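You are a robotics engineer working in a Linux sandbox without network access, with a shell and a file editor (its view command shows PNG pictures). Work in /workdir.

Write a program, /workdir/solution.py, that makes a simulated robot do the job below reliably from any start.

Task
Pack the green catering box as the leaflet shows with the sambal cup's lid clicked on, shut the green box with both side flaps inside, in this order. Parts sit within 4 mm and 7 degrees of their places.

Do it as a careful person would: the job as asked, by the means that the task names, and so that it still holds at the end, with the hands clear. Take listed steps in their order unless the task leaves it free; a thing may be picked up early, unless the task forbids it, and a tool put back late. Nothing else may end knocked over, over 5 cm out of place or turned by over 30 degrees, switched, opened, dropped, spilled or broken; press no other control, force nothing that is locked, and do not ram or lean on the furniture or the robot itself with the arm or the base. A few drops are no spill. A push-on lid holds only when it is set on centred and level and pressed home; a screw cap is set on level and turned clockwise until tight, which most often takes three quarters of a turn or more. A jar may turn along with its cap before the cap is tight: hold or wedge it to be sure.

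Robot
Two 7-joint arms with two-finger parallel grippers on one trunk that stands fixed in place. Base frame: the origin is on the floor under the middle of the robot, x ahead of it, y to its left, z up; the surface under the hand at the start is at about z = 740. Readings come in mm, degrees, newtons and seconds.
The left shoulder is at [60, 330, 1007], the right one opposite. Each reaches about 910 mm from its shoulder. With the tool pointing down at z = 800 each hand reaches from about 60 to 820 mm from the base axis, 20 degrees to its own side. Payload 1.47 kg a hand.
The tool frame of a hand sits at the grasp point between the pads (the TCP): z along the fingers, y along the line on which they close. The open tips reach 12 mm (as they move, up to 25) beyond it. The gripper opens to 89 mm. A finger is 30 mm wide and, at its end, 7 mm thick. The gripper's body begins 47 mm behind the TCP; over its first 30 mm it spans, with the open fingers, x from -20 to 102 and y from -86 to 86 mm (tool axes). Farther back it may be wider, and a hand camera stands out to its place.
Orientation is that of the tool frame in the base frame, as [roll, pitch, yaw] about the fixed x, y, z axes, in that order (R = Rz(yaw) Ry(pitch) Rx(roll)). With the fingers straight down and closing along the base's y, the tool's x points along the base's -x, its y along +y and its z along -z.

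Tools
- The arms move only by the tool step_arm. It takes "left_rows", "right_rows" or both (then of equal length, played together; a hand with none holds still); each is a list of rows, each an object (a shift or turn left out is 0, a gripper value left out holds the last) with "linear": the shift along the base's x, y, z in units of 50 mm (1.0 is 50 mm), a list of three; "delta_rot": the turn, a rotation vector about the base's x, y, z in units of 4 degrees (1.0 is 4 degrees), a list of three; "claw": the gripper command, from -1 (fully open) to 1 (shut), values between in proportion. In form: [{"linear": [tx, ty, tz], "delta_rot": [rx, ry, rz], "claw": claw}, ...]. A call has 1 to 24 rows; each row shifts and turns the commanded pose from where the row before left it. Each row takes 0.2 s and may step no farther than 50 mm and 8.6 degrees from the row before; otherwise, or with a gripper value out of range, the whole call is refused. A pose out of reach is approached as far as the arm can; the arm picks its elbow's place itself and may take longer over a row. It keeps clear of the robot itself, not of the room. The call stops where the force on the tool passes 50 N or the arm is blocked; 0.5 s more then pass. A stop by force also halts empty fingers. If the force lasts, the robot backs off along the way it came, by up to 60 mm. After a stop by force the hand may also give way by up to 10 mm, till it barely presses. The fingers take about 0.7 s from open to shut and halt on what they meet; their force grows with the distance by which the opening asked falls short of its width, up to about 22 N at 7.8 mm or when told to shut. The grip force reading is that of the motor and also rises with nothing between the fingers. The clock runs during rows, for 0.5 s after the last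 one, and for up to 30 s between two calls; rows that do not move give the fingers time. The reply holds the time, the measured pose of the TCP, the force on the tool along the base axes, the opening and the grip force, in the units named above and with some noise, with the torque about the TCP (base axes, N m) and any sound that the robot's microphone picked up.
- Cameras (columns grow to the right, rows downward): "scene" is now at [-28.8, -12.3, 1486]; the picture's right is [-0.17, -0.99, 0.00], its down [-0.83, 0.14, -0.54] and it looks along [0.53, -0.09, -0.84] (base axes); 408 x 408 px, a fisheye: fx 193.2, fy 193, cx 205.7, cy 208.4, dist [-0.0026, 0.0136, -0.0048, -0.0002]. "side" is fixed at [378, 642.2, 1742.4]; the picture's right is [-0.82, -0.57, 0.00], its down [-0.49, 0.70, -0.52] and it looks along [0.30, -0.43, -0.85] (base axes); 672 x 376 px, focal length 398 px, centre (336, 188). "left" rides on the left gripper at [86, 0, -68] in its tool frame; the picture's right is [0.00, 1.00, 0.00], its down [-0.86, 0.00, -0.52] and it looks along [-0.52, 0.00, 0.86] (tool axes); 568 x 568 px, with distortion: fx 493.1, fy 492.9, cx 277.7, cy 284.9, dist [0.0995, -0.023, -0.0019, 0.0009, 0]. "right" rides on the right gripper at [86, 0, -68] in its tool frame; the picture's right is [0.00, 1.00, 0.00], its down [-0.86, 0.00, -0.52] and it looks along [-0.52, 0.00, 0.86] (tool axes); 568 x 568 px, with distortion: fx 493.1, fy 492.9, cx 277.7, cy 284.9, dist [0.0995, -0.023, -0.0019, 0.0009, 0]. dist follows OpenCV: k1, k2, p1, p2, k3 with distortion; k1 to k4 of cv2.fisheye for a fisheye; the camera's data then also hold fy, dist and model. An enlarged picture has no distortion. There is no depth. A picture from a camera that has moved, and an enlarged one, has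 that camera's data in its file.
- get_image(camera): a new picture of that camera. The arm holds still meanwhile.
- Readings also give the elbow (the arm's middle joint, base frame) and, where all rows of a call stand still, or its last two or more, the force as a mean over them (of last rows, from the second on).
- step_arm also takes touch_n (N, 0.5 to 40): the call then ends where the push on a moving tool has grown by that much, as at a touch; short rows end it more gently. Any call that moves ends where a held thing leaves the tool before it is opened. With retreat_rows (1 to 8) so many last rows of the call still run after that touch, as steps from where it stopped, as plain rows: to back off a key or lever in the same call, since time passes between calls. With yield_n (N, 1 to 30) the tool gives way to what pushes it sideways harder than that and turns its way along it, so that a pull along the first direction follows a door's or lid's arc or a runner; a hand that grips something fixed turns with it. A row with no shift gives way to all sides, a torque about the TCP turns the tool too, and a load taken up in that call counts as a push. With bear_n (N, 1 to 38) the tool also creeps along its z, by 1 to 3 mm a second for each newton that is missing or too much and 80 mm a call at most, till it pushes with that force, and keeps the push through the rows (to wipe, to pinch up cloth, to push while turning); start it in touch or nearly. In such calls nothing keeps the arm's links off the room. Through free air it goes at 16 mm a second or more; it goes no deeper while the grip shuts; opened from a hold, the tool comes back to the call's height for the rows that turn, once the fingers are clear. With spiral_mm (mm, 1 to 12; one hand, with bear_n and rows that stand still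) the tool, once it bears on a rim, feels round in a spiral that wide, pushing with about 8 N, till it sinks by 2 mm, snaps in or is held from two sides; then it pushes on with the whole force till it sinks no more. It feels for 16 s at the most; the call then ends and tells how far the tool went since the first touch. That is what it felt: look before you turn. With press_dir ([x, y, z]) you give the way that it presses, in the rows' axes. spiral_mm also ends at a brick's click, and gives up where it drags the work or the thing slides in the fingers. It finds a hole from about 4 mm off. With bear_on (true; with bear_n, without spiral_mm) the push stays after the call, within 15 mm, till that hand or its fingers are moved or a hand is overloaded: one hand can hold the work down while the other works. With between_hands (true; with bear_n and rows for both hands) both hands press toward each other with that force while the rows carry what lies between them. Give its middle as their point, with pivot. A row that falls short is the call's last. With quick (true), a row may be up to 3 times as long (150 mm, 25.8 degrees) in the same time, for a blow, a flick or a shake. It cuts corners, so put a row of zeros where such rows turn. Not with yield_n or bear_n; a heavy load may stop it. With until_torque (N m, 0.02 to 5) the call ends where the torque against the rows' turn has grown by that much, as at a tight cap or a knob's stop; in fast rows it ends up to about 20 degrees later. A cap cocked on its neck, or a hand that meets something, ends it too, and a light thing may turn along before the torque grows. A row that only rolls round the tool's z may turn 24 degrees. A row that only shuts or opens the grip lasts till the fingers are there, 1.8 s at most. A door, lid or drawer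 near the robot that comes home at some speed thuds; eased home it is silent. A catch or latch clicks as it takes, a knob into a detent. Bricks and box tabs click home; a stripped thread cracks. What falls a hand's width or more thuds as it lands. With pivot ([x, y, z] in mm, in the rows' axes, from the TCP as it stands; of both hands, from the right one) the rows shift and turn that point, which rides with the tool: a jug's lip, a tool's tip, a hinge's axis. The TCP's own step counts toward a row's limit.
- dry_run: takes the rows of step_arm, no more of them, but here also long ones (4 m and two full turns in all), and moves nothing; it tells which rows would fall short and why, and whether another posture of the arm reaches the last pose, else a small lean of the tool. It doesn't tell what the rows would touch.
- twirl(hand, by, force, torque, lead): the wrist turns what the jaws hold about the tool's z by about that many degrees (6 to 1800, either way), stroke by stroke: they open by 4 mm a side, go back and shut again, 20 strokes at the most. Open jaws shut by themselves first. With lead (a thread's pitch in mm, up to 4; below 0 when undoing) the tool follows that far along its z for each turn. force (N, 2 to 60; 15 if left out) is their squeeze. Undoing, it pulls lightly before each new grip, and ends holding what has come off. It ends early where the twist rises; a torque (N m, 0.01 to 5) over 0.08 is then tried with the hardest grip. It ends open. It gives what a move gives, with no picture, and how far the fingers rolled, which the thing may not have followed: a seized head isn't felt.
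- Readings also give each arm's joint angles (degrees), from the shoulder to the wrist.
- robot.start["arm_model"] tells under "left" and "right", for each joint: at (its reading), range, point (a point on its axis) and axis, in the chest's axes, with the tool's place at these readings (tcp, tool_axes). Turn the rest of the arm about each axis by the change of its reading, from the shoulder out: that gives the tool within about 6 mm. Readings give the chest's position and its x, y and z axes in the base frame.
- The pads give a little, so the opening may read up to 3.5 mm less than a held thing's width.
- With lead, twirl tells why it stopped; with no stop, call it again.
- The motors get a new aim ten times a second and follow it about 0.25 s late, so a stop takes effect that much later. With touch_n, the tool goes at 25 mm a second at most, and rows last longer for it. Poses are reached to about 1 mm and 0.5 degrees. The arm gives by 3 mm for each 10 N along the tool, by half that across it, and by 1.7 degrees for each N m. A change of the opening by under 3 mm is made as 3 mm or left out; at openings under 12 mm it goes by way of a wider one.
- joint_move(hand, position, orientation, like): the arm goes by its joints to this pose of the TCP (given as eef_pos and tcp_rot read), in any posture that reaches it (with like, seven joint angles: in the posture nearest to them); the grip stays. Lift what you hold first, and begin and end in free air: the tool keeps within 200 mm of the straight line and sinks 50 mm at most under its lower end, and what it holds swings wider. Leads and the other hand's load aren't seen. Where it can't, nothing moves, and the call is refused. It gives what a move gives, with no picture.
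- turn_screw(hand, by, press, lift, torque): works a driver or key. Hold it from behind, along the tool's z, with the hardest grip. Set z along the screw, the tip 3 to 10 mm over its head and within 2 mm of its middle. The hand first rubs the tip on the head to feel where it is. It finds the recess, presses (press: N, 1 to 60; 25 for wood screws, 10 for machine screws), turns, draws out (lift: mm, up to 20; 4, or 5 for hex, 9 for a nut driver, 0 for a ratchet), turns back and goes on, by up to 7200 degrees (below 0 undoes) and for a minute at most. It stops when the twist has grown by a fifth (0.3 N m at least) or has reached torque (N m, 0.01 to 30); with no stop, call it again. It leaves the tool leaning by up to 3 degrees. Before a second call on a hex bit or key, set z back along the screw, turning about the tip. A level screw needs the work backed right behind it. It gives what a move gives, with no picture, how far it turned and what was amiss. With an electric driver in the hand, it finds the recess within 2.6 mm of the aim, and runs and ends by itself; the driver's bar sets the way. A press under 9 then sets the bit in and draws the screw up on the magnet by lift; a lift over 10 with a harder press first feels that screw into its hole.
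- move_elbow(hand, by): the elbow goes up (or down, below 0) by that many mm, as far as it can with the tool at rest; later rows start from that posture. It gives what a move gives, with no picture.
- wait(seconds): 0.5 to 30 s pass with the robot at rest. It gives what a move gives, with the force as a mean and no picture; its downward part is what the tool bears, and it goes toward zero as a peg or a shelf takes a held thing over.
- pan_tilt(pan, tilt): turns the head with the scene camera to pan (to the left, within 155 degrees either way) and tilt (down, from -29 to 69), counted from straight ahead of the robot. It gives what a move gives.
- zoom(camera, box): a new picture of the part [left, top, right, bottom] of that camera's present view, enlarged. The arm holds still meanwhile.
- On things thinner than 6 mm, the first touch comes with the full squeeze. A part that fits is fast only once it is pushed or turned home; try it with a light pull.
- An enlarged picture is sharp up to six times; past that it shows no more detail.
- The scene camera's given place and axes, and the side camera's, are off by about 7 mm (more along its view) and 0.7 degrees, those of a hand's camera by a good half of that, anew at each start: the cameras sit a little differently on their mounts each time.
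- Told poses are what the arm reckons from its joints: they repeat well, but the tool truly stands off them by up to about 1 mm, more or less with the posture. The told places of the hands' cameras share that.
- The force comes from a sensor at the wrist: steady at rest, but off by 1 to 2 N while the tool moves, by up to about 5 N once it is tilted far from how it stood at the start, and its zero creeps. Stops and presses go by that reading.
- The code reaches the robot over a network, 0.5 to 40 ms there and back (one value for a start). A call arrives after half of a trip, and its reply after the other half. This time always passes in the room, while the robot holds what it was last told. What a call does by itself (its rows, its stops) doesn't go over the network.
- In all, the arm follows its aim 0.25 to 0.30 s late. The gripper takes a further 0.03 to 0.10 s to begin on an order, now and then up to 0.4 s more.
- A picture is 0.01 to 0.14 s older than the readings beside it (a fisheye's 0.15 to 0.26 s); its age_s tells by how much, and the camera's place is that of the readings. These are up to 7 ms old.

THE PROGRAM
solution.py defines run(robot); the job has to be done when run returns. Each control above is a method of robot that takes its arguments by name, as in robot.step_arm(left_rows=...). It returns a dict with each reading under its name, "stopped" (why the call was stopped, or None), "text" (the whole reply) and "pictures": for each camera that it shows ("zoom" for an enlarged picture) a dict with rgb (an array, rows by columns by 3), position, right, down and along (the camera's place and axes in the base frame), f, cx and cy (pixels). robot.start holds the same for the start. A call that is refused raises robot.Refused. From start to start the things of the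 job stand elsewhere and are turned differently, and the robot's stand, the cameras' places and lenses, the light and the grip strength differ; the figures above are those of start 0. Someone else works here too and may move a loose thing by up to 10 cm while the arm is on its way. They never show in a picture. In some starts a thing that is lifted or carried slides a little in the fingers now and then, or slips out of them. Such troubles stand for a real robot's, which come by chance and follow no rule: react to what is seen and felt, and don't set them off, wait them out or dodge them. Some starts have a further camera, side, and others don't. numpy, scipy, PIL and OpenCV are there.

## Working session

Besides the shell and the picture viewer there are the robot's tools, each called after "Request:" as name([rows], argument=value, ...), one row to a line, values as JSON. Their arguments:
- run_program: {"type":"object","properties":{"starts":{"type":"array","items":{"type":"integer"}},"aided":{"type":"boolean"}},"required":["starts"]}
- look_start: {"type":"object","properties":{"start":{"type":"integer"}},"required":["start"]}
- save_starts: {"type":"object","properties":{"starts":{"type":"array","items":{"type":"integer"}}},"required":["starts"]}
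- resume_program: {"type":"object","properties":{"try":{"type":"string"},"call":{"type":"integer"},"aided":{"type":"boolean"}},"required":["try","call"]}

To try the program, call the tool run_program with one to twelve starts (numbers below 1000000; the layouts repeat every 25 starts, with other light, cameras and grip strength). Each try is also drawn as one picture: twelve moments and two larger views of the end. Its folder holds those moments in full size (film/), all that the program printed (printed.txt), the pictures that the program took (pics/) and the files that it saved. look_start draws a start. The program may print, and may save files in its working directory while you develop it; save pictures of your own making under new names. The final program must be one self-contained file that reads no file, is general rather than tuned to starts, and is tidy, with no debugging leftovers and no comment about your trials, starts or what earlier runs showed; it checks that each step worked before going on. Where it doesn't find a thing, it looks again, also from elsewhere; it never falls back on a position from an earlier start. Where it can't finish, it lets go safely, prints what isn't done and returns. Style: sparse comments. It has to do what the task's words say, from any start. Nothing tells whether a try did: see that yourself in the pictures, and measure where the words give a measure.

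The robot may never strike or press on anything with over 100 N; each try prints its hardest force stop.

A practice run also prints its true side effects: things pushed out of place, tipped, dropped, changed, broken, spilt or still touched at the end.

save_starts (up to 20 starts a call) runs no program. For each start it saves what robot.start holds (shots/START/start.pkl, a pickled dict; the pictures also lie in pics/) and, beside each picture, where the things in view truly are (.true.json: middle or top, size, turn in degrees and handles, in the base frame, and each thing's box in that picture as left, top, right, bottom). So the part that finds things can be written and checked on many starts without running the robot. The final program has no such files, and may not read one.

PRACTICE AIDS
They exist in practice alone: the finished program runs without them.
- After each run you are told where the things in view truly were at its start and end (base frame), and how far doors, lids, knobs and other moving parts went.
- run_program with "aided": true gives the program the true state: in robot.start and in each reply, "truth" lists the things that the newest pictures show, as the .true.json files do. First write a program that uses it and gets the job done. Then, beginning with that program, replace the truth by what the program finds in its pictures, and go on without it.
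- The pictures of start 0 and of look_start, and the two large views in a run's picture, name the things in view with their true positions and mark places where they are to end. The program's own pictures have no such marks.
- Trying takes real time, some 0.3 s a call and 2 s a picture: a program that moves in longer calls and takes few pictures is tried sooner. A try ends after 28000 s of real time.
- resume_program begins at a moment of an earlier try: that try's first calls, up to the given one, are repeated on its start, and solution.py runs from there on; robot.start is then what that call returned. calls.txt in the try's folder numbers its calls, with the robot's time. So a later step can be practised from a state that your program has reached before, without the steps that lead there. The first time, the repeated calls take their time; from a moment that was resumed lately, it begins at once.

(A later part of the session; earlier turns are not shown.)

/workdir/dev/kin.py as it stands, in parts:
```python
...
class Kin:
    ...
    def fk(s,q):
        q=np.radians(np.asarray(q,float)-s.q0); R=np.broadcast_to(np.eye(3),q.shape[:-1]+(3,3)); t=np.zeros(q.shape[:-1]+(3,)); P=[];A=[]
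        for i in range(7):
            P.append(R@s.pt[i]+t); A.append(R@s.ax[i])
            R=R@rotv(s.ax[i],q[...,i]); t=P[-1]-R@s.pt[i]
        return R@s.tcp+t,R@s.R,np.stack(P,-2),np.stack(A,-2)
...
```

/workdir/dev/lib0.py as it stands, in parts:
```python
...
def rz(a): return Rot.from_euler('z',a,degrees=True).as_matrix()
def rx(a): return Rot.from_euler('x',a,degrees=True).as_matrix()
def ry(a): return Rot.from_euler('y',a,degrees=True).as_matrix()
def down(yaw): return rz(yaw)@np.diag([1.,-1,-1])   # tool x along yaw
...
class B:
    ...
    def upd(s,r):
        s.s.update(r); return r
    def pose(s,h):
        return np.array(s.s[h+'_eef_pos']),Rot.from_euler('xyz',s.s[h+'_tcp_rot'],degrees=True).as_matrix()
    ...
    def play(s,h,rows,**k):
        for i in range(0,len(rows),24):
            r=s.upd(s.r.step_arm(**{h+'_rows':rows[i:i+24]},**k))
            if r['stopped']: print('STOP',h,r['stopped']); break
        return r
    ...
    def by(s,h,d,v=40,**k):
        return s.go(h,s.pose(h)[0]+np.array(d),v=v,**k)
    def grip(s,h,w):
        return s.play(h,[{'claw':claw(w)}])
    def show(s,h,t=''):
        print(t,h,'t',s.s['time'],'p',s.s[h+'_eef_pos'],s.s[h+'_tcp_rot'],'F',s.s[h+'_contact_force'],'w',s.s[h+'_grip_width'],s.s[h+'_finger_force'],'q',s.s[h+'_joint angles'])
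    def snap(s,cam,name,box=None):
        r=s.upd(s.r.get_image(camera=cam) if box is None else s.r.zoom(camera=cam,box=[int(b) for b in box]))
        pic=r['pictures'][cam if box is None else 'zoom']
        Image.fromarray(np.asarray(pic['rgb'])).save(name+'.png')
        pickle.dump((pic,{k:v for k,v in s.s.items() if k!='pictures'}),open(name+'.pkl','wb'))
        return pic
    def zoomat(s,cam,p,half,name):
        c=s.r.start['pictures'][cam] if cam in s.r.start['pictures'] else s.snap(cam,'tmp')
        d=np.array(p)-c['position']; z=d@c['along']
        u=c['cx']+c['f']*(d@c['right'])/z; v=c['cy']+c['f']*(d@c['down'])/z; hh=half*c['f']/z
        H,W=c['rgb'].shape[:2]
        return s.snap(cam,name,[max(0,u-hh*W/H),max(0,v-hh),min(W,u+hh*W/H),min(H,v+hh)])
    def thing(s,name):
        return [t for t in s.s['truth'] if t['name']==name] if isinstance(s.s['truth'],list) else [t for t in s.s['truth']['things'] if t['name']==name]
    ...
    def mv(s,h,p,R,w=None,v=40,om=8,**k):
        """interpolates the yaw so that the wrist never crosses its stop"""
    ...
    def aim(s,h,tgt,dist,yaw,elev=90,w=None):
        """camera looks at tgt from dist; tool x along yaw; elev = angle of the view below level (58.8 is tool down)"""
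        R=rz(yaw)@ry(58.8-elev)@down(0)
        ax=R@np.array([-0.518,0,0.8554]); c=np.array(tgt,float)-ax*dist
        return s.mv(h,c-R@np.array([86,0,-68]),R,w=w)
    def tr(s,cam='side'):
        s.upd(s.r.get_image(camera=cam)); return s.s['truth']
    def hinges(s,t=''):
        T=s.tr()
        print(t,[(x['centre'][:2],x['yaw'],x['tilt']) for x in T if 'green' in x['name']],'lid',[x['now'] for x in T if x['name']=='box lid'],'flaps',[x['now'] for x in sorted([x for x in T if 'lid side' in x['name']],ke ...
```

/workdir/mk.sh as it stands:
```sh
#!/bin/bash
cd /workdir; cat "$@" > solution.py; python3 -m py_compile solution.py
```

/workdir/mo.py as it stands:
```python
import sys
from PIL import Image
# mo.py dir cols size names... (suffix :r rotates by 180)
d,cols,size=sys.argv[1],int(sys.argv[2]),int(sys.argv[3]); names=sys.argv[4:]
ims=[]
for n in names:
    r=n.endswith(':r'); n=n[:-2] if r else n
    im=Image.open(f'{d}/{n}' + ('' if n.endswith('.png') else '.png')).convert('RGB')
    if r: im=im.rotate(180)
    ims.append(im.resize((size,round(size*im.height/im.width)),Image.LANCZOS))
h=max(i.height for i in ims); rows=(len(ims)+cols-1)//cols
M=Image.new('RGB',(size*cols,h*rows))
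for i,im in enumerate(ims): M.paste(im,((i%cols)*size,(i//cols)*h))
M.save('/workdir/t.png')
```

```bash
cd /workdir
cat >> dev/kin.py <<'E'
    def ik(s,p,R,it=25):
        """posture with the elbow up; returns joints and the miss (mm)"""
        p=np.asarray(p,float); d=p-s.pt[0]; az=np.degrees(np.arctan2(d[1],d[0])); yaw=np.degrees(np.arctan2(R[1,1],R[0,1]))+90
        q=np.array([-s.sg*az,10,0,100,0,70,s.sg*((yaw-az+180)%360-180)])
        for i in range(it):
            t,Q,P,A=s.fk(q); e=np.r_[p-t,250*Rot.from_matrix(R@Q.T).as_rotvec()]
            J=np.vstack([np.cross(A,t-P).T,250*A.T]); J[:,2]=0
            dq=np.degrees(J.T@np.linalg.solve(J@J.T+100*np.eye(6),e)); q=q+dq*min(1,25/max(1e-9,abs(dq).max()))
            q[3]=max(q[3],28)
        q[6]=(q[6]+180)%360-180
        return q,np.linalg.norm(e)
def jm(b,h,p,R):
    q,e=Kin(b.r.start,h).ik(p,R)
    if e>1 or abs(q[6])>170: print('IK?',h,p,q,e)
    return b.upd(b.r.joint_move(hand=h,position=[float(x) for x in p],orientation=Rot.from_matrix(R).as_euler('xyz',degrees=True).tolist(),like=q.tolist()))
class Bx:
    def __init__(s,b):
        t=b.thing('green catering box')[0]; s.R=rz(t['yaw']); s.c=np.array(t['centre'][:2]+[740.])
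    def W(s,p): return s.c+s.R@np.array(p,float)
    def flap(s,sg,u,l,fold,phi=105,off=0):
        f,ph=np.radians(fold),np.radians(phi)
        es=np.array([0,-np.cos(ph),np.sin(ph)]); n=np.array([0,-np.sin(ph),-np.cos(ph)])
        eu=np.array([sg*np.cos(f),0,0])+n*np.sin(f); en=np.array([sg*np.sin(f),0,0])-n*np.cos(f)
        return s.W(np.array([sg*102.5,69.5,57])+l*es+u*eu+off*en)
E
cat > dev/e2.py <<'E'
def run(robot):
    b=B(robot); X=Bx(b); Rb=X.R
    def hold(phi):
        Rr=Rb@rx(90-phi)@ry(-15)@down(180)
        return X.flap(-1,-50,118,0,phi)-Rr[:,2]*25,Rr
    R=Rb@rx(-15)@ry(40)@down(-90)
    def tcp(p): return p-R[:,2]*25
    b.grip('left',0); jm(b,'left',tcp(X.flap(1,38,55,0,off=40))+[0,80,120],R); b.show('left')
    p,Rr=hold(105); b.grip('right',30); jm(b,'right',p-Rr[:,2]*60,Rr); b.mv('right',p,Rr,v=15); b.grip('right',0); b.show('right'); b.hinges('held')
    b.mv('left',tcp(X.flap(1,38,55,0,off=30)),R); b.show('left')
    def arc(a0,a1,off=12):
        rows=[];p=b.pose('left')[0]
        for a in np.linspace(a0,a1,int(abs(a1-a0)/8)+2):
            q=tcp(X.flap(1,38,55,a,off=off)); rows.append({'linear':((q-p)/50).tolist()}); p=q
        b.play('left',rows+[{},{},{}]); print(b.s['left_mean force'],b.s['right_contact_force'],end=' '); b.hinges(f'arc {a1}')
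    def z(n): b.zoomat('side',X.W([40,40,100]),150,n)
    arc(0,0,25); arc(0,30); arc(30,60,8); z('s1'); arc(60,-10,8); arc(-10,100,6); z('s2'); arc(100,0,6); z('s3')
    arc(0,135,6); z('s4'); arc(135,0,6)
    robot.wait(seconds=5); b.hinges('later')
    b.by('left',[0,80,120])
    for ph in (95,80,70,60,50): b.mv('right',*hold(ph))
    b.hinges('held 50'); z('s5'); b.grip('right',60); b.hinges('open'); b.by('right',-b.pose('right')[1][:,2]*70); b.hinges('free'); z('s6')
E
./mk.sh dev/lib0.py dev/kin.py dev/e2.py
```

```text
(no output)
```

Request:
run_program(starts=[3], aided=true)

```text
start 3: the program ran to its end; ended at 58 s after 43 calls; force stops 0; side effects: meal carton lid is still touched; picture: runs/012_start3/film.png
truly, at the start (base frame, mm): green catering box middle [506.0, 7.0, 769.0], turned 111.0 degrees; divided liner middle [439.0, 311.0, 753.0], turned 115.0 degrees; paper rice parcel middle [726.0, 358.0, 764.0], turned -106.0 degrees; baby cucumber middle [679.0, -246.0, 756.0], turned 12.0 degrees; fried drumstick middle [696.0, 252.0, 760.0], turned -98.0 degrees; sambal cup middle [438.0, -223.0, 755.0], turned -96.0 degrees; fried tofu middle [703.0, -306.0, 758.0], turned -73.0 degrees; fried tempeh middle [727.0, -364.0, 760.0], turned -64.0 degrees; sambal cup lid middle [505.0, -176.0, 745.0], turned -8.0 degrees; box lid middle [426.0, -24.0, 865.0], turned to -8.1 degrees (shut 97.0, open 0.0); lid side flap middle [472.0, -138.0, 856.0], turned to -0.0 degrees (shut 101.0, open 0.0); lid side flap middle [384.0, 92.0, 856.0], turned to -0.0 degrees (shut 101.0, open 0.0)
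truly, at the end (base frame, mm): green catering box middle [507.0, 8.0, 769.0], turned 109.0 degrees; divided liner middle [439.0, 311.0, 753.0], turned 115.0 degrees; paper rice parcel middle [726.0, 358.0, 764.0], turned -106.0 degrees; baby cucumber middle [679.0, -246.0, 756.0], turned 12.0 degrees; fried drumstick middle [696.0, 252.0, 760.0], turned -98.0 degrees; sambal cup middle [438.0, -223.0, 755.0], turned -96.0 degrees; fried tofu middle [703.0, -306.0, 758.0], turned -73.0 degrees; fried tempeh middle [727.0, -364.0, 760.0], turned -64.0 degrees; sambal cup lid middle [505.0, -176.0, 745.0], turned -8.0 degrees; box lid middle [492.0, 2.0, 842.0], turned to 56.2 degrees (shut 97.0, open 0.0); lid side flap middle [526.0, -116.0, 837.0], turned to -0.0 degrees (shut 101.0, open 0.0); lid side flap middle [459.0, 110.0, 823.0], turned to 59.4 degrees (shut 101.0, open 0.0); shallow steel dish middle [703.0, -306.0, 746.0], turned -68.0 degrees; shallow steel dish middle [708.0, 295.0, 746.0], turned -106.0 degrees
truly, parts that move: box lid turns from 97 (shut) to 0 (open) degrees: -8.1 at the start, -8.6 to 56.4 on the way, 56.2 at the end; lid side flap turns from 101 (shut) to 0 (open) degrees: -0 at the start, -0 to -0 on the way, -0 at the end; lid side flap turns from 101 (shut) to 0 (open) degrees: -0 at the start, -0 to -0 on the way, -0 at the end; lid side flap turns from 101 (shut) to 0 (open) degrees: -0 at the start, -0 to -0 on the way, -0 at the end; lid side flap turns from 101 (shut) to 0 (open) degrees: -0 at the start, -0 to 102.2 on the way, 51.5 at the end; lid side flap turns from 101 (shut) to 0 (open) degrees: 109 at the start, 109 to 109 on the way, 109 at the end; lid side flap turns from 101 (shut) to 0 (open) degrees: -0 at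 the start, -0 to -0 on the way, -0 at the end; lid side flap turns from 101 (shut) to 0 (open) degrees: 59.9 at the start, 59.7 to 59.9 on the way, 59.7 at the end
 left t 5.3 p [331.2, 187.9, 978.6] [139.9, -14.8, 21.2] F [-0.3, -0.2, -0.1] w 0.0 20.1 q [15.3, -65.7, 0.6, 175.1, 38.3, 40.9, 8.7]
 right t 14.2 p [428.2, -86.8, 935.0] [-164.4, 14.4, -65.1] F [0.4, 0.1, 0.4] w 0.3 20.0 q [27.2, -13.3, 2.3, 142.2, 22.6, 36.1, 79.9]
held [([505.0, 7.0], 111.0, 0)] lid [-8.6] flaps [-0.0, -0.0]
 left t 16.1 p [340.1, 110.8, 860.6] [139.9, -15.2, 20.6] F [-0.3, 0.0, 0.2] w 0.0 19.6 q [21.7, -23.3, 23.9, 165.2, 118.5, 14.0, -51.9]
[-0.25, -0.11, 0.03] [0.2, 0.4, 0.1] arc 0 [([505.0, 7.0], 111.0, 0)] lid [-8.5] flaps [-0.0, -0.0]
[-0.68, 0.01, 0.03] [0.4, 0.3, 0.1] arc 30 [([505.0, 7.0], 111.0, 0)] lid [-8.5] flaps [33.8, -0.0]
[-0.52, 0.27, 0.17] [0.3, 0.4, 0.0] arc 60 [([505.0, 7.0], 111.0, 0)] lid [-8.5] flaps [62.3, -0.0]
[-0.56, -0.13, -0.22] [0.3, 0.4, 0.3] arc -10 [([505.0, 7.0], 111.0, 0)] lid [-8.5] flaps [29.9, -0.0]
[-0.46, -0.04, 0.12] [0.4, 0.2, 0.2] arc 100 [([505.0, 7.0], 111.0, 0)] lid [-8.5] flaps [102.2, -0.0]
[-0.37, -0.06, -0.15] [0.2, 0.4, 0.1] arc 0 [([505.0, 7.0], 111.0, 0)] lid [-8.5] flaps [51.5, -0.0]
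[-3.9, 14.94, 4.73] [1.2, -14.2, 3.5] arc 135 [([506.0, -2.0], 111.0, 12)] lid [6.0] flaps [109.0, -0.0]
[-0.24, 0.06, -0.04] [0.5, 0.2, 1.2] arc 0 [([506.0, 6.0], 111.0, 1)] lid [-8.1] flaps [59.9, -0.0]
later [([506.0, 7.0], 111.0, 1)] lid [-8.2] flaps [59.7, -0.0]
held 50 [([506.0, 8.0], 111.0, 8)] lid [51.8] flaps [59.4, -0.0]
open [([507.0, 8.0], 109.0, 0)] lid [56.4] flaps [59.4, -0.0]
free [([507.0, 8.0], 109.0, 0)] lid [56.2] flaps [59.4, -0.0]
```

```bash
cd /workdir; d=$(ls -d runs/* | tail -1); python3 mo.py $d 3 560 s1 s2 s3 s4 s5 s6
```

```text
(no output)
```

View /workdir/t.png

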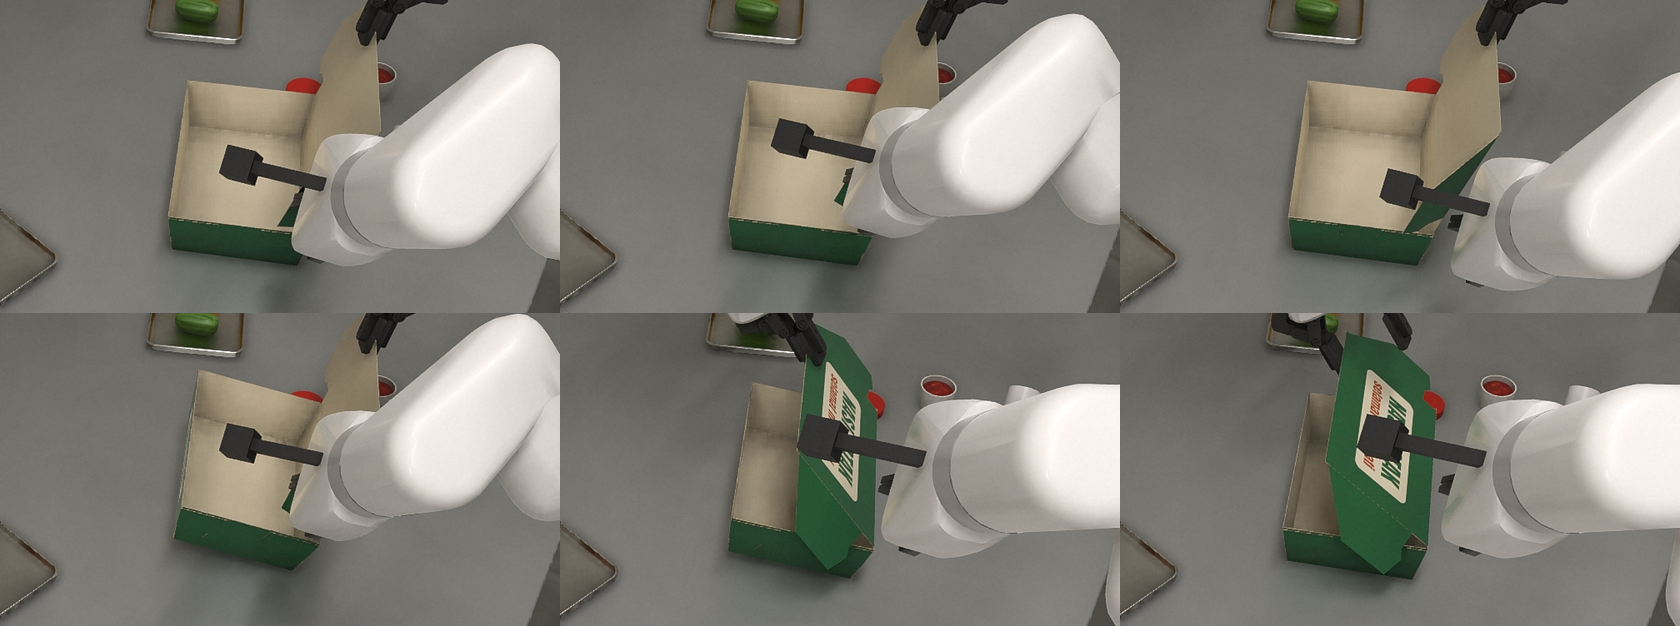

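```bash
cd /workdir
cat > dev/e2.py <<'E'
def run(robot):
    b=B(robot); X=Bx(b); Rb=X.R
    def hold(phi):
        Rr=Rb@rx(90-phi)@ry(-25)@down(180)
        return X.flap(-1,-20,122,0,phi)-Rr[:,2]*25,Rr
    def fork(f,u=32):
        R=Rb@rx(-15)@rz(-f)@down(0)
        return X.flap(1,u,74,f)-R[:,2]*25,R
    p,R=fork(0); b.grip('left',25); jm(b,'left',p-R[:,2]*70,R); b.show('left')
    p,Rr=hold(105); b.grip('right',30); jm(b,'right',p-Rr[:,2]*60,Rr); b.mv('right',p,Rr,v=15); b.grip('right',0); b.show('right'); b.hinges('held')
    b.mv('left',*fork(0)); b.grip('left',3); b.show('left')
    def arc(a0,a1):
        rows=[];fr=b.pose('left')
        for a in np.linspace(a0,a1,int(abs(a1-a0)/7)+2)[1:]:
            q=fork(a); rows+=b.rows('left',*q,frm=fr); fr=q
        b.play('left',rows+[{},{},{}]); print(b.s['left_mean force'],b.s['left_ft_torque'],end=' '); b.hinges(f'arc {a1}')
    def z(n): b.zoomat('side',X.W([40,40,100]),150,n)
    arc(0,50); arc(50,104); z('s1'); robot.wait(seconds=30); robot.wait(seconds=30); b.hinges('60s')
    arc(104,70); b.grip('left',40); b.hinges('open'); b.grip('left',3)
    arc(70,110); arc(110,118); arc(118,126); z('s2'); arc(126,134); z('s3'); arc(134,80); b.grip('left',40); b.hinges('open')
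    b.by('left',-b.pose('left')[1][:,2]*90); b.hinges('free'); b.by('left',[0,200,0])
    p,Rr=b.pose('right')
    b.play('right',[{'linear':[0,0.15,0],'delta_rot':[0,0,-1]}]*15,pivot=(X.c-p).tolist()); b.show('right')
    b.grip('right',30); b.by('right',-b.pose('right')[1][:,2]*70); b.hinges('moved')
E
./mk.sh dev/lib0.py dev/kin.py dev/e2.py
```

```text
(no output)
```

Request:
run_program(starts=[3], aided=true)

```text
start 3: the program ran to its end; ended at 109 s after 43 calls; force stops 0; side effects: none; picture: runs/013_start3/film.png
truly, at the start (base frame, mm): green catering box middle [506.0, 7.0, 769.0], turned 111.0 degrees; divided liner middle [439.0, 311.0, 753.0], turned 115.0 degrees; paper rice parcel middle [726.0, 358.0, 764.0], turned -106.0 degrees; baby cucumber middle [679.0, -246.0, 756.0], turned 12.0 degrees; fried drumstick middle [696.0, 252.0, 760.0], turned -98.0 degrees; sambal cup middle [438.0, -223.0, 755.0], turned -96.0 degrees; fried tofu middle [703.0, -306.0, 758.0], turned -73.0 degrees; fried tempeh middle [727.0, -364.0, 760.0], turned -64.0 degrees; sambal cup lid middle [505.0, -176.0, 745.0], turned -8.0 degrees; box lid middle [426.0, -24.0, 865.0], turned to -8.1 degrees (shut 97.0, open 0.0); lid side flap middle [472.0, -138.0, 856.0], turned to -0.0 degrees (shut 101.0, open 0.0); lid side flap middle [384.0, 92.0, 856.0], turned to -0.0 degrees (shut 101.0, open 0.0)
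truly, at the end (base frame, mm): green catering box middle [518.0, 105.0, 769.0], turned 51.0 degrees; divided liner middle [439.0, 311.0, 753.0], turned 115.0 degrees; paper rice parcel middle [726.0, 358.0, 764.0], turned -106.0 degrees; baby cucumber middle [679.0, -246.0, 756.0], turned 12.0 degrees; fried drumstick middle [696.0, 252.0, 760.0], turned -98.0 degrees; fried tofu middle [703.0, -306.0, 758.0], turned -73.0 degrees; fried tempeh middle [727.0, -364.0, 760.0], turned -64.0 degrees; sambal cup lid middle [505.0, -176.0, 745.0], turned -8.0 degrees; lid side flap middle [369.0, 66.0, 854.0], turned to -4.0 degrees (shut 101.0, open 0.0); box lid middle [445.0, 163.0, 862.0], turned to -13.9 degrees (shut 97.0, open 0.0); lid side flap middle [531.0, 238.0, 861.0], turned to 61.0 degrees (shut 101.0, open 0.0); shallow steel dish middle [708.0, 295.0, 746.0], turned -106.0 degrees
truly, parts that move: box lid turns from 97 (shut) to 0 (open) degrees: -8.1 at the start, -13.9 to 33.6 on the way, -13.9 at the end; lid side flap turns from 101 (shut) to 0 (open) degrees: -0 at the start, -0 to -0 on the way, -0 at the end; lid side flap turns from 101 (shut) to 0 (open) degrees: -0 at the start, -0 to -0 on the way, -0 at the end; lid side flap turns from 101 (shut) to 0 (open) degrees: 0 at the start, 0 to 0 on the way, 0 at the end; lid side flap turns from 101 (shut) to 0 (open) degrees: -0 at the start, -0 to -0 on the way, -0 at the end; lid side flap turns from 101 (shut) to 0 (open) degrees: -0 at the start, -0 to 107.9 on the way, 107.9 at the end; lid side flap turns from 101 (shut) to 0 (open) degrees: 0 at the start, 0 to 0.2 on the way, 0.2 at the end; lid side flap turns from 101 (shut) to 0 (open) degrees: 109 at the start, 109 to 109 on the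 way, 109 at the end
 left t 8.4 p [352.0, 92.4, 959.7] [165.1, 0.1, 111.0] F [-0.2, 0.0, -0.1] w 24.8 0.0 q [45.8, -22.0, 0.3, 142.2, -16.6, 55.1, 166.1]
 right t 16.7 p [439.4, -118.3, 937.3] [-163.3, 24.0, -62.0] F [0.5, 0.3, 0.3] w 0.3 20.2 q [16.5, -12.5, 3.0, 140.8, 38.9, 44.1, 58.4]
held [([505.0, 7.0], 111.0, 0)] lid [-8.9] flaps [-0.0, 0.0]
 left t 18.6 p [368.3, 98.2, 893.0] [165.1, 0.0, 111.0] F [-0.3, 0.1, -0.1] w 3.5 0.1 q [42.6, -14.3, -0.1, 147.2, -20.1, 42.1, 167.9]
[-0.14, -0.08, -0.25] [0.02, -0.05, -0.01] arc 50 [([505.0, 7.0], 111.0, 0)] lid [-8.7] flaps [49.3, 0.1]
[-0.16, 0.06, -0.19] [-0.03, -0.06, -0.01] arc 104 [([505.0, 7.0], 111.0, 0)] lid [-8.7] flaps [101.2, 0.1]
60s [([505.0, 7.0], 111.0, 0)] lid [-8.7] flaps [101.2, 0.2]
[-0.26, 0.13, -0.44] [-0.01, -0.06, -0.02] arc 70 [([504.0, 7.0], 111.0, 0)] lid [-8.6] flaps [69.0, 0.2]
open [([504.0, 7.0], 111.0, 0)] lid [-8.7] flaps [58.5, 0.2]
[-0.15, 0.16, -0.23] [-0.05, -0.04, -0.02] arc 110 [([504.0, 7.0], 111.0, 0)] lid [-8.7] flaps [107.9, 0.2]
[0.0, 4.01, 0.54] [0.03, -0.01, 0.16] arc 118 [([505.0, 5.0], 111.0, 0)] lid [-8.0] flaps [109.0, 0.2]
[4.54, 10.4, 4.28] [0.0, 0.52, 1.01] arc 126 [([507.0, 4.0], 111.0, 1)] lid [-10.1] flaps [109.0, 1.7]
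[3.05, 7.79, 2.8] [0.11, 0.0, -0.04] arc 134 [([488.0, -1.0], 115.0, 36)] lid [33.6] flaps [109.0, -8.9]
STOP left stopped in row 3 (left hand): the held thing left the tool; the commanded pose is now the measured one
[3.05, 7.79, 2.8] [0.06, -0.02, -0.01] arc 80 [([499.0, 3.0], 113.0, 32)] lid [25.3] flaps [109.0, -8.8]
open [([504.0, 3.0], 113.0, 31)] lid [22.8] flaps [64.2, -5.2]
free [([506.0, 4.0], 112.0, 25)] lid [17.3] flaps [62.5, -4.9]
 right t 106.8 p [363.7, 114.6, 935.2] [-164.3, 23.6, -121.4] F [0.1, 0.0, 0.5] w 0.3 20.8 q [-37.7, -24.2, 95.0, 128.6, 15.3, 26.9, 175.1]
moved [([518.0, 105.0], 51.0, 0)] lid [-13.9] flaps [61.0, -4.0]
```

```bash
cd /workdir
cat > dev/e4.py <<'E'
def tip(w):
    y=w/2+26-35; return 59.098+np.sqrt(55**2-y*y)+61-150
def tcp(p,R,w): return np.array(p,float)-R[:,2]*tip(w)
def th(b,n):
    b.tr(); t=b.thing(n)
    if not t: b.tr('scene'); t=b.thing(n)
    t=t[0]; return np.array(t['centre']),t['yaw'],t
def rel(b,n):
    c,y,t=th(b,n); X=Bx(b); print('  REL',n,X.R.T@(c-X.c),(y-b.thing('green catering box')[0]['yaw']+180)%360-180,'tilt',t['tilt'],t['foot_top_z'],'box',X.c[:2],b.thing('green catering box')[0]['yaw'])
def extra(r): return [l for l in r['text'].split('\n') if l[:4] not in ('left','righ','ches','head','time')]
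def squeeze(b,h,ws):
    o=[]
    for w in ws: b.grip(h,w); o.append((w,b.s[h+'_grip_width'],b.s[h+'_finger_force']))
    print('  sq',o)
def pick(b,h,p,R,w0,w,ws,up=100):
    b.grip(h,w0); jm(b,h,tcp(p,R,w)+[0,0,up],R); b.mv(h,tcp(p,R,w)+[0,0,20],R); b.mv(h,tcp(p,R,w),R,v=8); F0=np.array(b.s[h+'_contact_force']); squeeze(b,h,ws); b.by(h,[0,0,20],v=10); b.by(h,[0,0,up-20]); b.play(h,[{},{},{}]); print('  weight',np.array(b.s[h+'_mean force'])-F0,b.s[h+'_grip_width'])
def place(b,h,p,R,w,w1,up=100,touch=3):
    jm(b,h,tcp(p,R,w)+[0,0,up],R); b.mv(h,tcp(p,R,w)+[0,0,15],R); r=b.mv(h,tcp(p,R,w),R,v=3,touch_n=touch); print('  short by',b.pose(h)[0]-tcp(p,R,w),b.s[h+'_contact_force']); b.grip(h,w1); b.by(h,[0,0,30],v=10); b.by(h,[0,0,up-20])
def park(b,h): jm(b,h,[400,380 if h=='left' else -330,1000],down(0))
def run(robot):
    b=B(robot); X=Bx(b); park(b,'right')
    R=X.R@ry(-11)@down(-90)
    pick(b,'left',X.W([-101.5,-10,35]),R,24,0,[0],60); rel(b,'green catering box')
    X2=Bx(b); X2.c=np.array([460,0,740.]); X2.R=rz(-90)
    place(b,'left',X2.W([-101.5,-10,35]),X2.R@ry(-11)@down(-90),0,14,60); b.by('left',[0,0,100]); 
    c,y,t=th(b,'divided liner'); X=Bx(b)
    pick(b,'left',c+rz(y)@[0,8.2,-6],rz(y)@down(180),16,0,[0]); rel(b,'divided liner'); b.by('left',[0,0,80])
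    place(b,'left',X.W([0,8.2,6]),X.R@down(180),0,12); b.by('left',[0,0,80]); park(b,'left'); rel(b,'divided liner')
    c,y,t=th(b,'paper rice parcel'); X=Bx(b)
    pick(b,'left',c+[0,0,4],rz(y)@down(90),70,54,[58,55,52,49,0]); b.snap('left','h_rice'); b.by('left',[0,0,100])
    place(b,'left',X.W([-55.8,17.7,28]),X.R@down(-90),54,58); b.by('left',[0,0,80]); park(b,'left'); rel(b,'paper rice parcel')
    c,y,t=th(b,'fried drumstick'); X=Bx(b); G=rx(22)@down(180)
    pick(b,'left',c+rz(y)@[-24,0,0]+rz(y)@G[:,2]*7,rz(y)@G,60,40,[46,43,40,37,0]); b.snap('left','h_drum'); rel(b,'fried drumstick'); b.by('left',[0,0,100])
    place(b,'left',X.W([30.9-24,33.5,25])+X.R@G[:,2]*7,X.R@G,40,46); b.by('left',[0,0,80]); park(b,'left'); rel(b,'fried drumstick')
    c,y,t=th(b,'sambal cup'); X=Bx(b)
    pick(b,'right',c+[0,0,3],down(90),60,40,[44,41,38,35,0]); b.snap('right','h_cup')
    place(b,'right',X.W([0.4,-24.5,20]),X.R@down(180),40,46); park(b,'right'); rel(b,'sambal cup')
    c,y,t=th(b,'sambal cup lid'); c2=th(b,'sambal cup')[0]
    pick(b,'right',c+[0,0,-3],down(90),60,45,[49,46,43,0]); b.snap('right','h_cap')
    place(b,'right',c2+[0,0,15-8+2],X.R@down(180),45,51,touch=5); park(b,'right'); rel(b,'sambal cup lid')
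    b.grip('right',0); R=X.R@down(180); jm(b,'right',tcp(c2+[0,0,80],R,0),R); b.mv('right',tcp(c2+[0,0,28],R,0),R)
    for f in (3,5,5,5,5):
        r=b.by('right',[0,0,-8],v=1,touch_n=f); print('press',b.pose('right')[0][2]-24.5,b.s['right_contact_force'],extra(r))
    b.by('right',[0,0,100]); park(b,'right'); rel(b,'sambal cup lid'); rel(b,'sambal cup')
    G=rx(20)@down(90)
    c,y,t=th(b,'fried tempeh'); X=Bx(b)
    pick(b,'right',c+rz(y)@[0,3,7],rz(y)@G,40,21,[25,22,19,0]); b.snap('right','h_tempeh'); b.by('right',[0,0,100])
    place(b,'right',X.W([72.8,-25+3,33.5]),X.R@G,21,25); park(b,'right'); rel(b,'fried tempeh')
    c,y,t=th(b,'fried tofu'); X=Bx(b)
    pick(b,'right',c+rz(y)@[0,3,7],rz(y)@G,44,27,[31,28,25,22,0]); b.snap('right','h_tofu'); b.by('right',[0,0,100])
    place(b,'right',X.W([42.4,-25+3,42]),X.R@G,27,31); park(b,'right'); rel(b,'fried tofu')
    c,y,t=th(b,'baby cucumber'); X=Bx(b); G=ry(-20)@down(0)
    pick(b,'right',c+rz(y)@[3,0,0],rz(y)@G,44,26,[30,27,24,0]); b.snap('right','h_cuke'); b.by('right',[0,0,100])
    place(b,'right',X.W([-55.6-3,-38.8,34]),X.R@rz(180)@rx(8)@G,26,30); park(b,'right')
    for n in ('divided liner','paper rice parcel','fried drumstick','sambal cup','sambal cup lid','fried tempeh','fried tofu','baby cucumber'): rel(b,n)
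    b.aim('right',X.W([0,0,20]),300,60,85); b.snap('right','packed'); park(b,'right')
E
./mk.sh dev/lib0.py dev/kin.py dev/e4.py
```

```text
(no output)
```

Request:
run_program(starts=[7], aided=true)

```text
start 7: the program crashed; ended at 250 s after 214 calls; force stops 1, the hardest at 52 N; side effects: meal tofu broken; picture: runs/014_start7/film.png
truly, at the start (base frame, mm): green catering box middle [572.0, 22.0, 769.0], turned -91.0 degrees; divided liner middle [423.0, 340.0, 753.0], turned -163.0 degrees; paper rice parcel middle [718.0, 375.0, 764.0], turned -89.0 degrees; baby cucumber middle [787.0, -109.0, 756.0], turned -25.0 degrees; fried drumstick middle [719.0, 265.0, 760.0], turned -81.0 degrees; sambal cup middle [488.0, -226.0, 755.0], turned -159.0 degrees; fried tofu middle [771.0, -172.0, 758.0], turned -110.0 degrees; fried tempeh middle [754.0, -233.0, 760.0], turned -101.0 degrees; sambal cup lid middle [581.0, -344.0, 745.0], turned 122.0 degrees; lid side flap middle [654.0, -103.0, 856.0], turned to -0.0 degrees (shut 101.0, open 0.0); lid side flap middle [658.0, 143.0, 856.0], turned to -0.0 degrees (shut 101.0, open 0.0); box lid middle [658.0, 20.0, 865.0], turned to -8.1 degrees (shut 97.0, open 0.0); shallow steel dish middle [771.0, -172.0, 746.0], turned -105.0 degrees; shallow steel dish middle [719.0, 310.0, 746.0], turned -89.0 degrees
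truly, at the end (base frame, mm): green catering box middle [470.0, -7.0, 769.0], turned -90.0 degrees; paper rice parcel middle [501.0, 50.0, 817.0], turned 86.0 degrees; baby cucumber middle [433.0, 51.0, 808.0], turned 90.0 degrees; fried drumstick middle [510.0, -38.0, 813.0], turned -87.0 degrees; fried tempeh middle [457.0, -78.0, 812.0], turned -89.0 degrees; sambal cup lid middle [453.0, 4.0, 824.0], turned 125.0 degrees; lid side flap middle [479.0, -126.0, 809.0], turned to -35.0 degrees (shut 101.0, open 0.0); lid side flap middle [477.0, 112.0, 809.0], turned to -35.0 degrees (shut 101.0, open 0.0); box lid middle [469.0, -7.0, 796.0], turned to 97.4 degrees (shut 97.0, open 0.0); shallow steel dish middle [723.0, 312.0, 746.0], turned -88.0 degrees
truly, parts that move: lid side flap turns from 101 (shut) to 0 (open) degrees: -0 at the start, -0 to -0 on the way, -0 at the end; lid side flap turns from 101 (shut) to 0 (open) degrees: -0 at the start, -0 to -0 on the way, -0 at the end; box lid turns from 97 (shut) to 0 (open) degrees: -8.1 at the start, -15.1 to 97.6 on the way, 97.4 at the end; lid side flap turns from 101 (shut) to 0 (open) degrees: -0 at the start, -0 to -0 on the way, -0 at the end; lid side flap turns from 101 (shut) to 0 (open) degrees: -0 at the start, -0 to -0 on the way, -0 at the end; lid side flap turns from 101 (shut) to 0 (open) degrees: -0 at the start, -0 to -0 on the way, -0 at the end; lid side flap turns from 101 (shut) to 0 (open) degrees: -0 at the start, -0 to -0 on the way, -0 at the end; lid side flap turns from 101 (shut) to 0 (open) degrees: -0 at the start, -0 to -0 on the way, -0 at the end
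.0
  REL sambal cup [ -0.3 -19.   72. ] -68.0 tilt 1 [796.0, 827.0] box [469.  -7.] -89.0
  sq [(25, 24.8, 0.0), (22, 22.0, 0.0), (19, 19.6, 2.3), (0, 18.0, 22.1)]
  weight [ 0.4 -0.1 -0.4] 18.0
STOP right stopped in row 2 (right hand): the force on the tool changed by as much as was asked; the commanded pose now lies on the row's line, as far along as the tool got
  short by [ 5.6  4.4 32.1] [-0.9, -0.5, 2.6]
  REL fried tempeh [ 67.7 -18.2  72. ] 0.0 tilt 1 [796.0, 829.0] box [469.  -7.] -89.0
  sq [(31, 31.2, 0.0), (28, 28.4, 0.1), (25, 25.2, 0.5), (22, 22.4, 1.9), (0, 11.2, 20.0)]
  weight [ 0.3 -0.2 -0.5] 10.8
STOP right stopped in row 2 (right hand): the force on the tool changed by as much as was asked; the commanded pose now lies on the row's line, as far along as the tool got
  short by [ 4.   7.2 36.6] [-0.2, 0.6, 4.1]
  REL fried tofu [ 34.7 -19.6  71. ] 2.0 tilt 1 [796.0, 826.0] box [469.  -7.] -89.0
  sq [(30, 30.0, 0.1), (27, 27.2, 0.1), (24, 25.2, 2.1), (0, 24.0, 26.5)]
  weight [-0.1 -0.1 -0.4] 24.0
STOP right stopped in row 2 (right hand): the force on the tool changed by as much as was asked; the commanded pose now lies on the row's line, as far along as the tool got
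  short by [ 3.3  2.3 29.2] [-1.2, -0.1, 3.0]
  REL divided liner [-0. -1. 14.] 1.0 tilt 0 [741.0, 767.0] box [470.  -7.] -90.0
  REL paper rice parcel [-57.  31.  77.] 176.0 tilt 1 [796.0, 838.0] box [470.  -7.] -90.0
  REL fried drumstick [31. 40. 73.] 3.0 tilt 1 [797.0, 830.0] box [470.  -7.] -90.0
Traceback (most recent call last):
  File "solution.py", line 183, in run
    for n in ('divided liner','paper rice parcel','fried drumstick','sambal cup','sambal cup lid','fried tempeh','fried tofu','baby cucumber'): rel(b,n)
                                                                                                                                                ~~~^^^^^
  File "solution.py", line 137, in rel
    c,y,t=th(b,n); X=Bx(b); print('  REL',n,X.R.T@(c-X.c),(y-b.thing('green catering box')[0]['yaw']+180)%360-180,'tilt',t['tilt'],t['foot_top_z'],'box',X.c[:2],b.thing('green catering box')[0]['yaw'])
          ~~^^^^^
  File "solution.py", line 135, in th
    t=t[0]; return np.array(t['centre']),t['yaw'],t
      ~^^^
IndexError: list index out of range
```

```bash
cd /workdir; d=$(ls -d runs/* | tail -1); cat $d/printed.txt | cut -c1-220; python3 mo.py $d 4 440 h_rice:r h_drum:r h_cup:r h_cap:r h_tempeh:r h_tofu:r h_cuke:r packed:r
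```

```text
IK? left [563.9 128.3 858.9] [  18.5   18.9    0.   112.4   14.6   46.3 -172.4] 3.627793747064446e-13
  sq [(0, 1.6, 23.4)]
  weight [-0.  -0.1 -0.4] 1.6
  REL green catering box [ 0.  0. 91.] 0.0 tilt 1 [800.0, 861.0] box [573.  22.] -90.0
  short by [0.1 0.1 0.5] [0.5, 0.0, 0.0]
  sq [(0, 2.0, 24.1)]
  weight [-0.  -0.  -0.3] 2.0
  REL divided liner [-340.6  -32.1  113. ] -74.0 tilt 0 [840.0, 867.0] box [461.   0.] -89.0
STOP left stopped in row 6 (left hand): the force on the tool changed by as much as was asked; the commanded pose now lies on the row's line, as far along as the tool got
  short by [-0.2  0.4  1.5] [0.4, -0.1, 0.7]
  REL divided liner [ 1. -1. 14.] 1.0 tilt 0 [741.0, 767.0] box [462.   0.] -90.0
  sq [(58, 58.0, 0.0), (55, 54.8, 0.0), (52, 52.4, 0.9), (49, 51.2, 6.3), (0, 48.0, 24.4)]
  weight [ 0.6 -0.3 -1.5] 48.0
STOP left stopped in row 2 (left hand): the force on the tool changed by as much as was asked; the commanded pose now lies on the row's line, as far along as the tool got
  short by [ 6.1 -3.8 30.4] [0.3, 0.5, 1.8]
  REL paper rice parcel [-54.  24.  77.] -180.0 tilt 0 [797.0, 838.0] box [462.  -2.] -90.0
  sq [(46, 45.6, 0.2), (43, 42.4, 0.0), (40, 39.6, 0.1), (37, 38.4, 4.4), (0, 36.8, 27.3)]
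  weight [ 0.7 -0.6 -3.8] 36.8
  REL fried drumstick [-268.  259.  119.] 15.0 tilt 1 [842.0, 875.0] box [462.  -2.] -90.0
STOP left stopped in row 2 (left hand): the force on the tool passed its limit at 52 N (the readings are from after the stop); the commanded pose is now the measured one
  short by [ 6.4 -6.8 46.9] [-0.6, 1.6, 3.4]
  REL fried drumstick [31.7 37.5 74. ] 5.0 tilt 0 [797.0, 830.0] box [468.  -8.] -89.0
  sq [(44, 44.0, 0.1), (41, 40.8, 0.1), (38, 39.6, 17.0), (35, 39.6, 17.5), (0, 39.6, 27.7)]
  weight [ 0.  -0.1 -0.5] 39.6
STOP right stopped in row 2 (right hand): the force on the tool changed by as much as was asked; the commanded pose now lies on the row's line, as far along as the tool got
  short by [ 5.3  4.  36.1] [-1.5, -1.2, 4.3]
  REL sambal cup [ -2.3 -19.   72. ] -67.0 tilt 0 [797.0, 827.0] box [468.  -8.] -89.0
  sq [(49, 48.8, 0.1), (46, 45.6, 0.1), (43, 44.4, 18.3), (0, 44.4, 27.6)]
  weight [ 0.3 -0.1 -0.1] 44.4
STOP right stopped in row 6 (right hand): the force on the tool changed by as much as was asked; the commanded pose now lies on the row's line, as far along as the tool got
  short by [ 0.1 -0.2  5.7] [-0.4, 0.0, -0.4]
  REL sambal cup lid [ -1.3 -19.   85. ] -144.0 tilt 1 [820.0, 830.0] box [468.  -8.] -89.0
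press 831.9 [-0.5, 0.2, -0.2] ['stops so far: 1, the hardest at 52 N']
STOP right stopped in row 7 (right hand): the force on the tool changed by as much as was asked; the commanded pose now lies on the row's line, as far along as the tool got
press 828.8 [-0.5, 0.4, 1.0] ['stops so far: 1, the hardest at 52 N', "stopped in row 7 (right hand): the force on the tool changed by as much as was asked; the commanded pose now lies on the row's line, as far along as 
STOP right stopped in row 5 (right hand): the force on the tool changed by as much as was asked; the commanded pose now lies on the row's line, as far along as the tool got
press 828.8 [-0.5, 0.6, 1.2] ['stops so far: 1, the hardest at 52 N', "stopped in row 5 (right hand): the force on the tool changed by as much as was asked; the commanded pose now lies on the row's line, as far along as 
STOP right stopped in row 5 (right hand): the force on the tool changed by as much as was asked; the commanded pose now lies on the row's line, as far along as the tool got
press 828.8 [-0.7, 0.3, 0.9] ['stops so far: 1, the hardest at 52 N', "stopped in row 5 (right hand): the force on the tool changed by as much as was asked; the commanded pose now lies on the row's line, as far along as 
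STOP right stopped in row 5 (right hand): the force on the tool changed by as much as was asked; the commanded pose now lies on the row's line, as far along as the tool got
press 828.8 [-0.3, 0.3, 0.7] ['stops so far: 1, the hardest at 52 N', "stopped in row 5 (right hand): the force on the tool changed by as much as was asked; the commanded pose now lies on the row's line, as far along as 
  REL sambal cup lid [ -0.3 -19.   85. ] -144.0 tilt 1 [820.0, 830.0] box [469.  -7.] -89.0
  REL sambal cup [ -0.3 -19.   72. ] -68.0 tilt 1 [796.0, 827.0] box [469.  -7.] -89.0
  sq [(25, 24.8, 0.0), (22, 22.0, 0.0), (19, 19.6, 2.3), (0, 18.0, 22.1)]
  weight [ 0.4 -0.1 -0.4] 18.0
STOP right stopped in row 2 (right hand): the force on the tool changed by as much as was asked; the commanded pose now lies on the row's line, as far along as the tool got
  short by [ 5.6  4.4 32.1] [-0.9, -0.5, 2.6]
  REL fried tempeh [ 67.7 -18.2  72. ] 0.0 tilt 1 [796.0, 829.0] box [469.  -7.] -89.0
  sq [(31, 31.2, 0.0), (28, 28.4, 0.1), (25, 25.2, 0.5), (22, 22.4, 1.9), (0, 11.2, 20.0)]
  weight [ 0.3 -0.2 -0.5] 10.8
STOP right stopped in row 2 (right hand): the force on the tool changed by as much as was asked; the commanded pose now lies on the row's line, as far along as the tool got
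  short by [ 4.   7.2 36.6] [-0.2, 0.6, 4.1]
  REL fried tofu [ 34.7 -19.6  71. ] 2.0 tilt 1 [796.0, 826.0] box [469.  -7.] -89.0
  sq [(30, 30.0, 0.1), (27, 27.2, 0.1), (24, 25.2, 2.1), (0, 24.0, 26.5)]
  weight [-0.1 -0.1 -0.4] 24.0
STOP right stopped in row 2 (right hand): the force on the tool changed by as much as was asked; the commanded pose now lies on the row's line, as far along as the tool got
  short by [ 3.3  2.3 29.2] [-1.2, -0.1, 3.0]
  REL divided liner [-0. -1. 14.] 1.0 tilt 0 [741.0, 767.0] box [470.  -7.] -90.0
  REL paper rice parcel [-57.  31.  77.] 176.0 tilt 1 [796.0, 838.0] box [470.  -7.] -90.0
  REL fried drumstick [31. 40. 73.] 3.0 tilt 1 [797.0, 830.0] box [470.  -7.] -90.0
Traceback (most recent call last):
  File "solution.py", line 183, in run
    for n in ('divided liner','paper rice parcel','fried drumstick','sambal cup','sambal cup lid','fried tempeh','fried tofu','baby cucumber'): rel(b,n)
                                                                                                                                                ~~~^^^^^
  File "solution.py", line 137, in rel
    c,y,t=th(b,n); X=Bx(b); print('  REL',n,X.R.T@(c-X.c),(y-b.thing('green catering box')[0]['yaw']+180)%360-180,'tilt',t['tilt'],t['foot_top_z'],'box',X.c[:2],b.thing('green catering box')[0]['yaw'])
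          ~~^^^^^
  File "solution.py", line 135, in th
    t=t[0]; return np.array(t['centre']),t['yaw'],t
      ~^^^
IndexError: list index out of rangeTraceback (most recent call last):
  File "/workdir/mo.py", line 8, in <module>
    im=Image.open(f'{d}/{n}' + ('' if n.endswith('.png') else '.png')).convert('RGB')
       ~~~~~~~~~~^^^^^^^^^^^^^^^^^^^^^^^^^^^^^^^^^^^^^^^^^^^^^^^^^^^^^
    fp = builtins.open(filename, "rb")
FileNotFoundError: [Errno 2] No such file or directory: 'runs/014_start7/packed.png'
```

View /workdir/t.png

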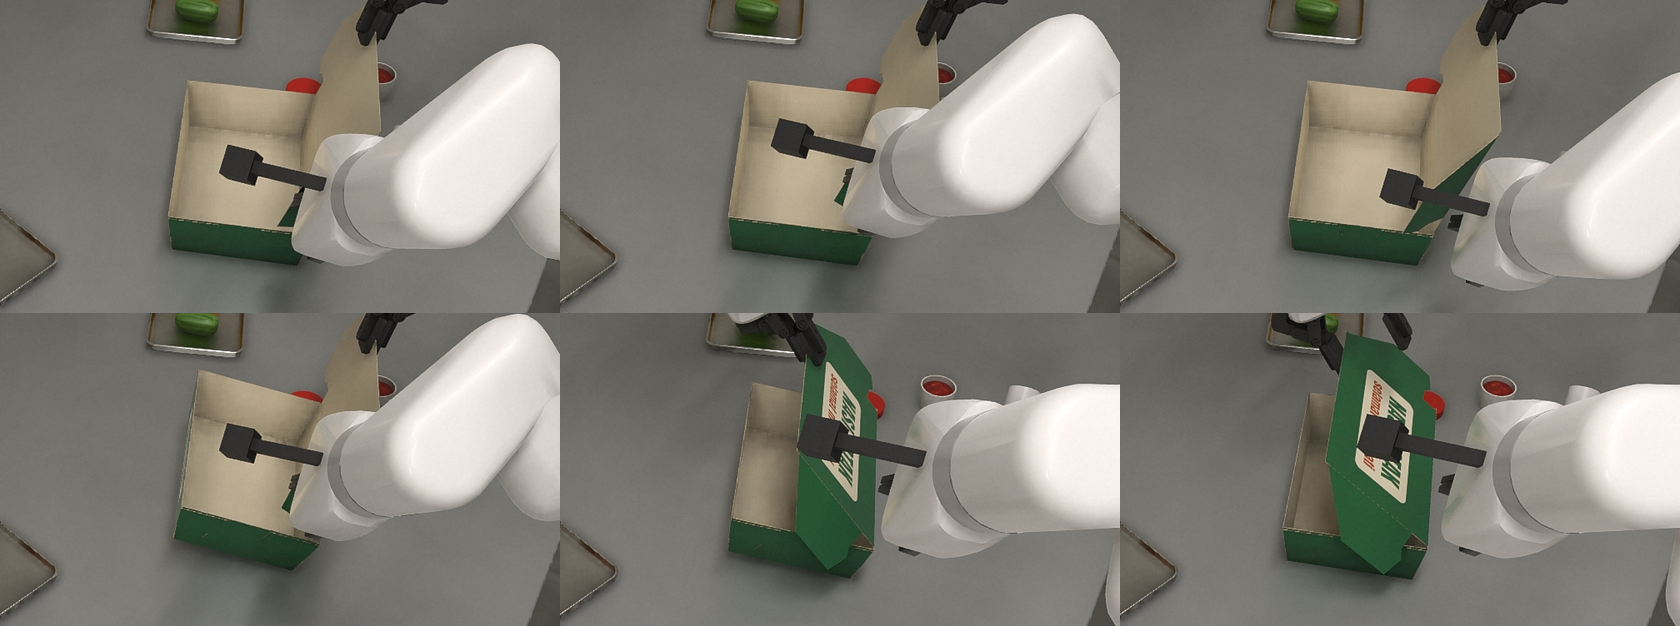

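```bash
cd /workdir
d=runs/014_start7; sed -n '34,48p' $d/calls.txt | tr '\n' ';'; ls $d/film; python3 mo.py $d 4 440 h_rice:r h_drum:r h_cup:r h_cap:r h_tempeh:r h_tofu:r h_cuke:r $(cd $d; ls film/02*)
```

```text
34 42.0 s step_arm;35 43.0 s step_arm;36 46.4 s joint_move;37 46.5 s get_image;38 46.5 s get_image;39 48.1 s step_arm;40 50.2 s joint_move;41 51.1 s step_arm;42 52.3 s step_arm;43 53.2 s step_arm;44 54.0 s step_arm;45 55.3 s step_arm;46 56.3 s step_arm;47 57.2 s step_arm;48 58.2 s step_arm;00_0s.png
01_18s.png
02_41s.png
03_58s.png
04_76s.png
05_97s.png
06_115s.png
07_143s.png
08_170s.png
09_199s.png
10_246s.png
11_250s.png
```

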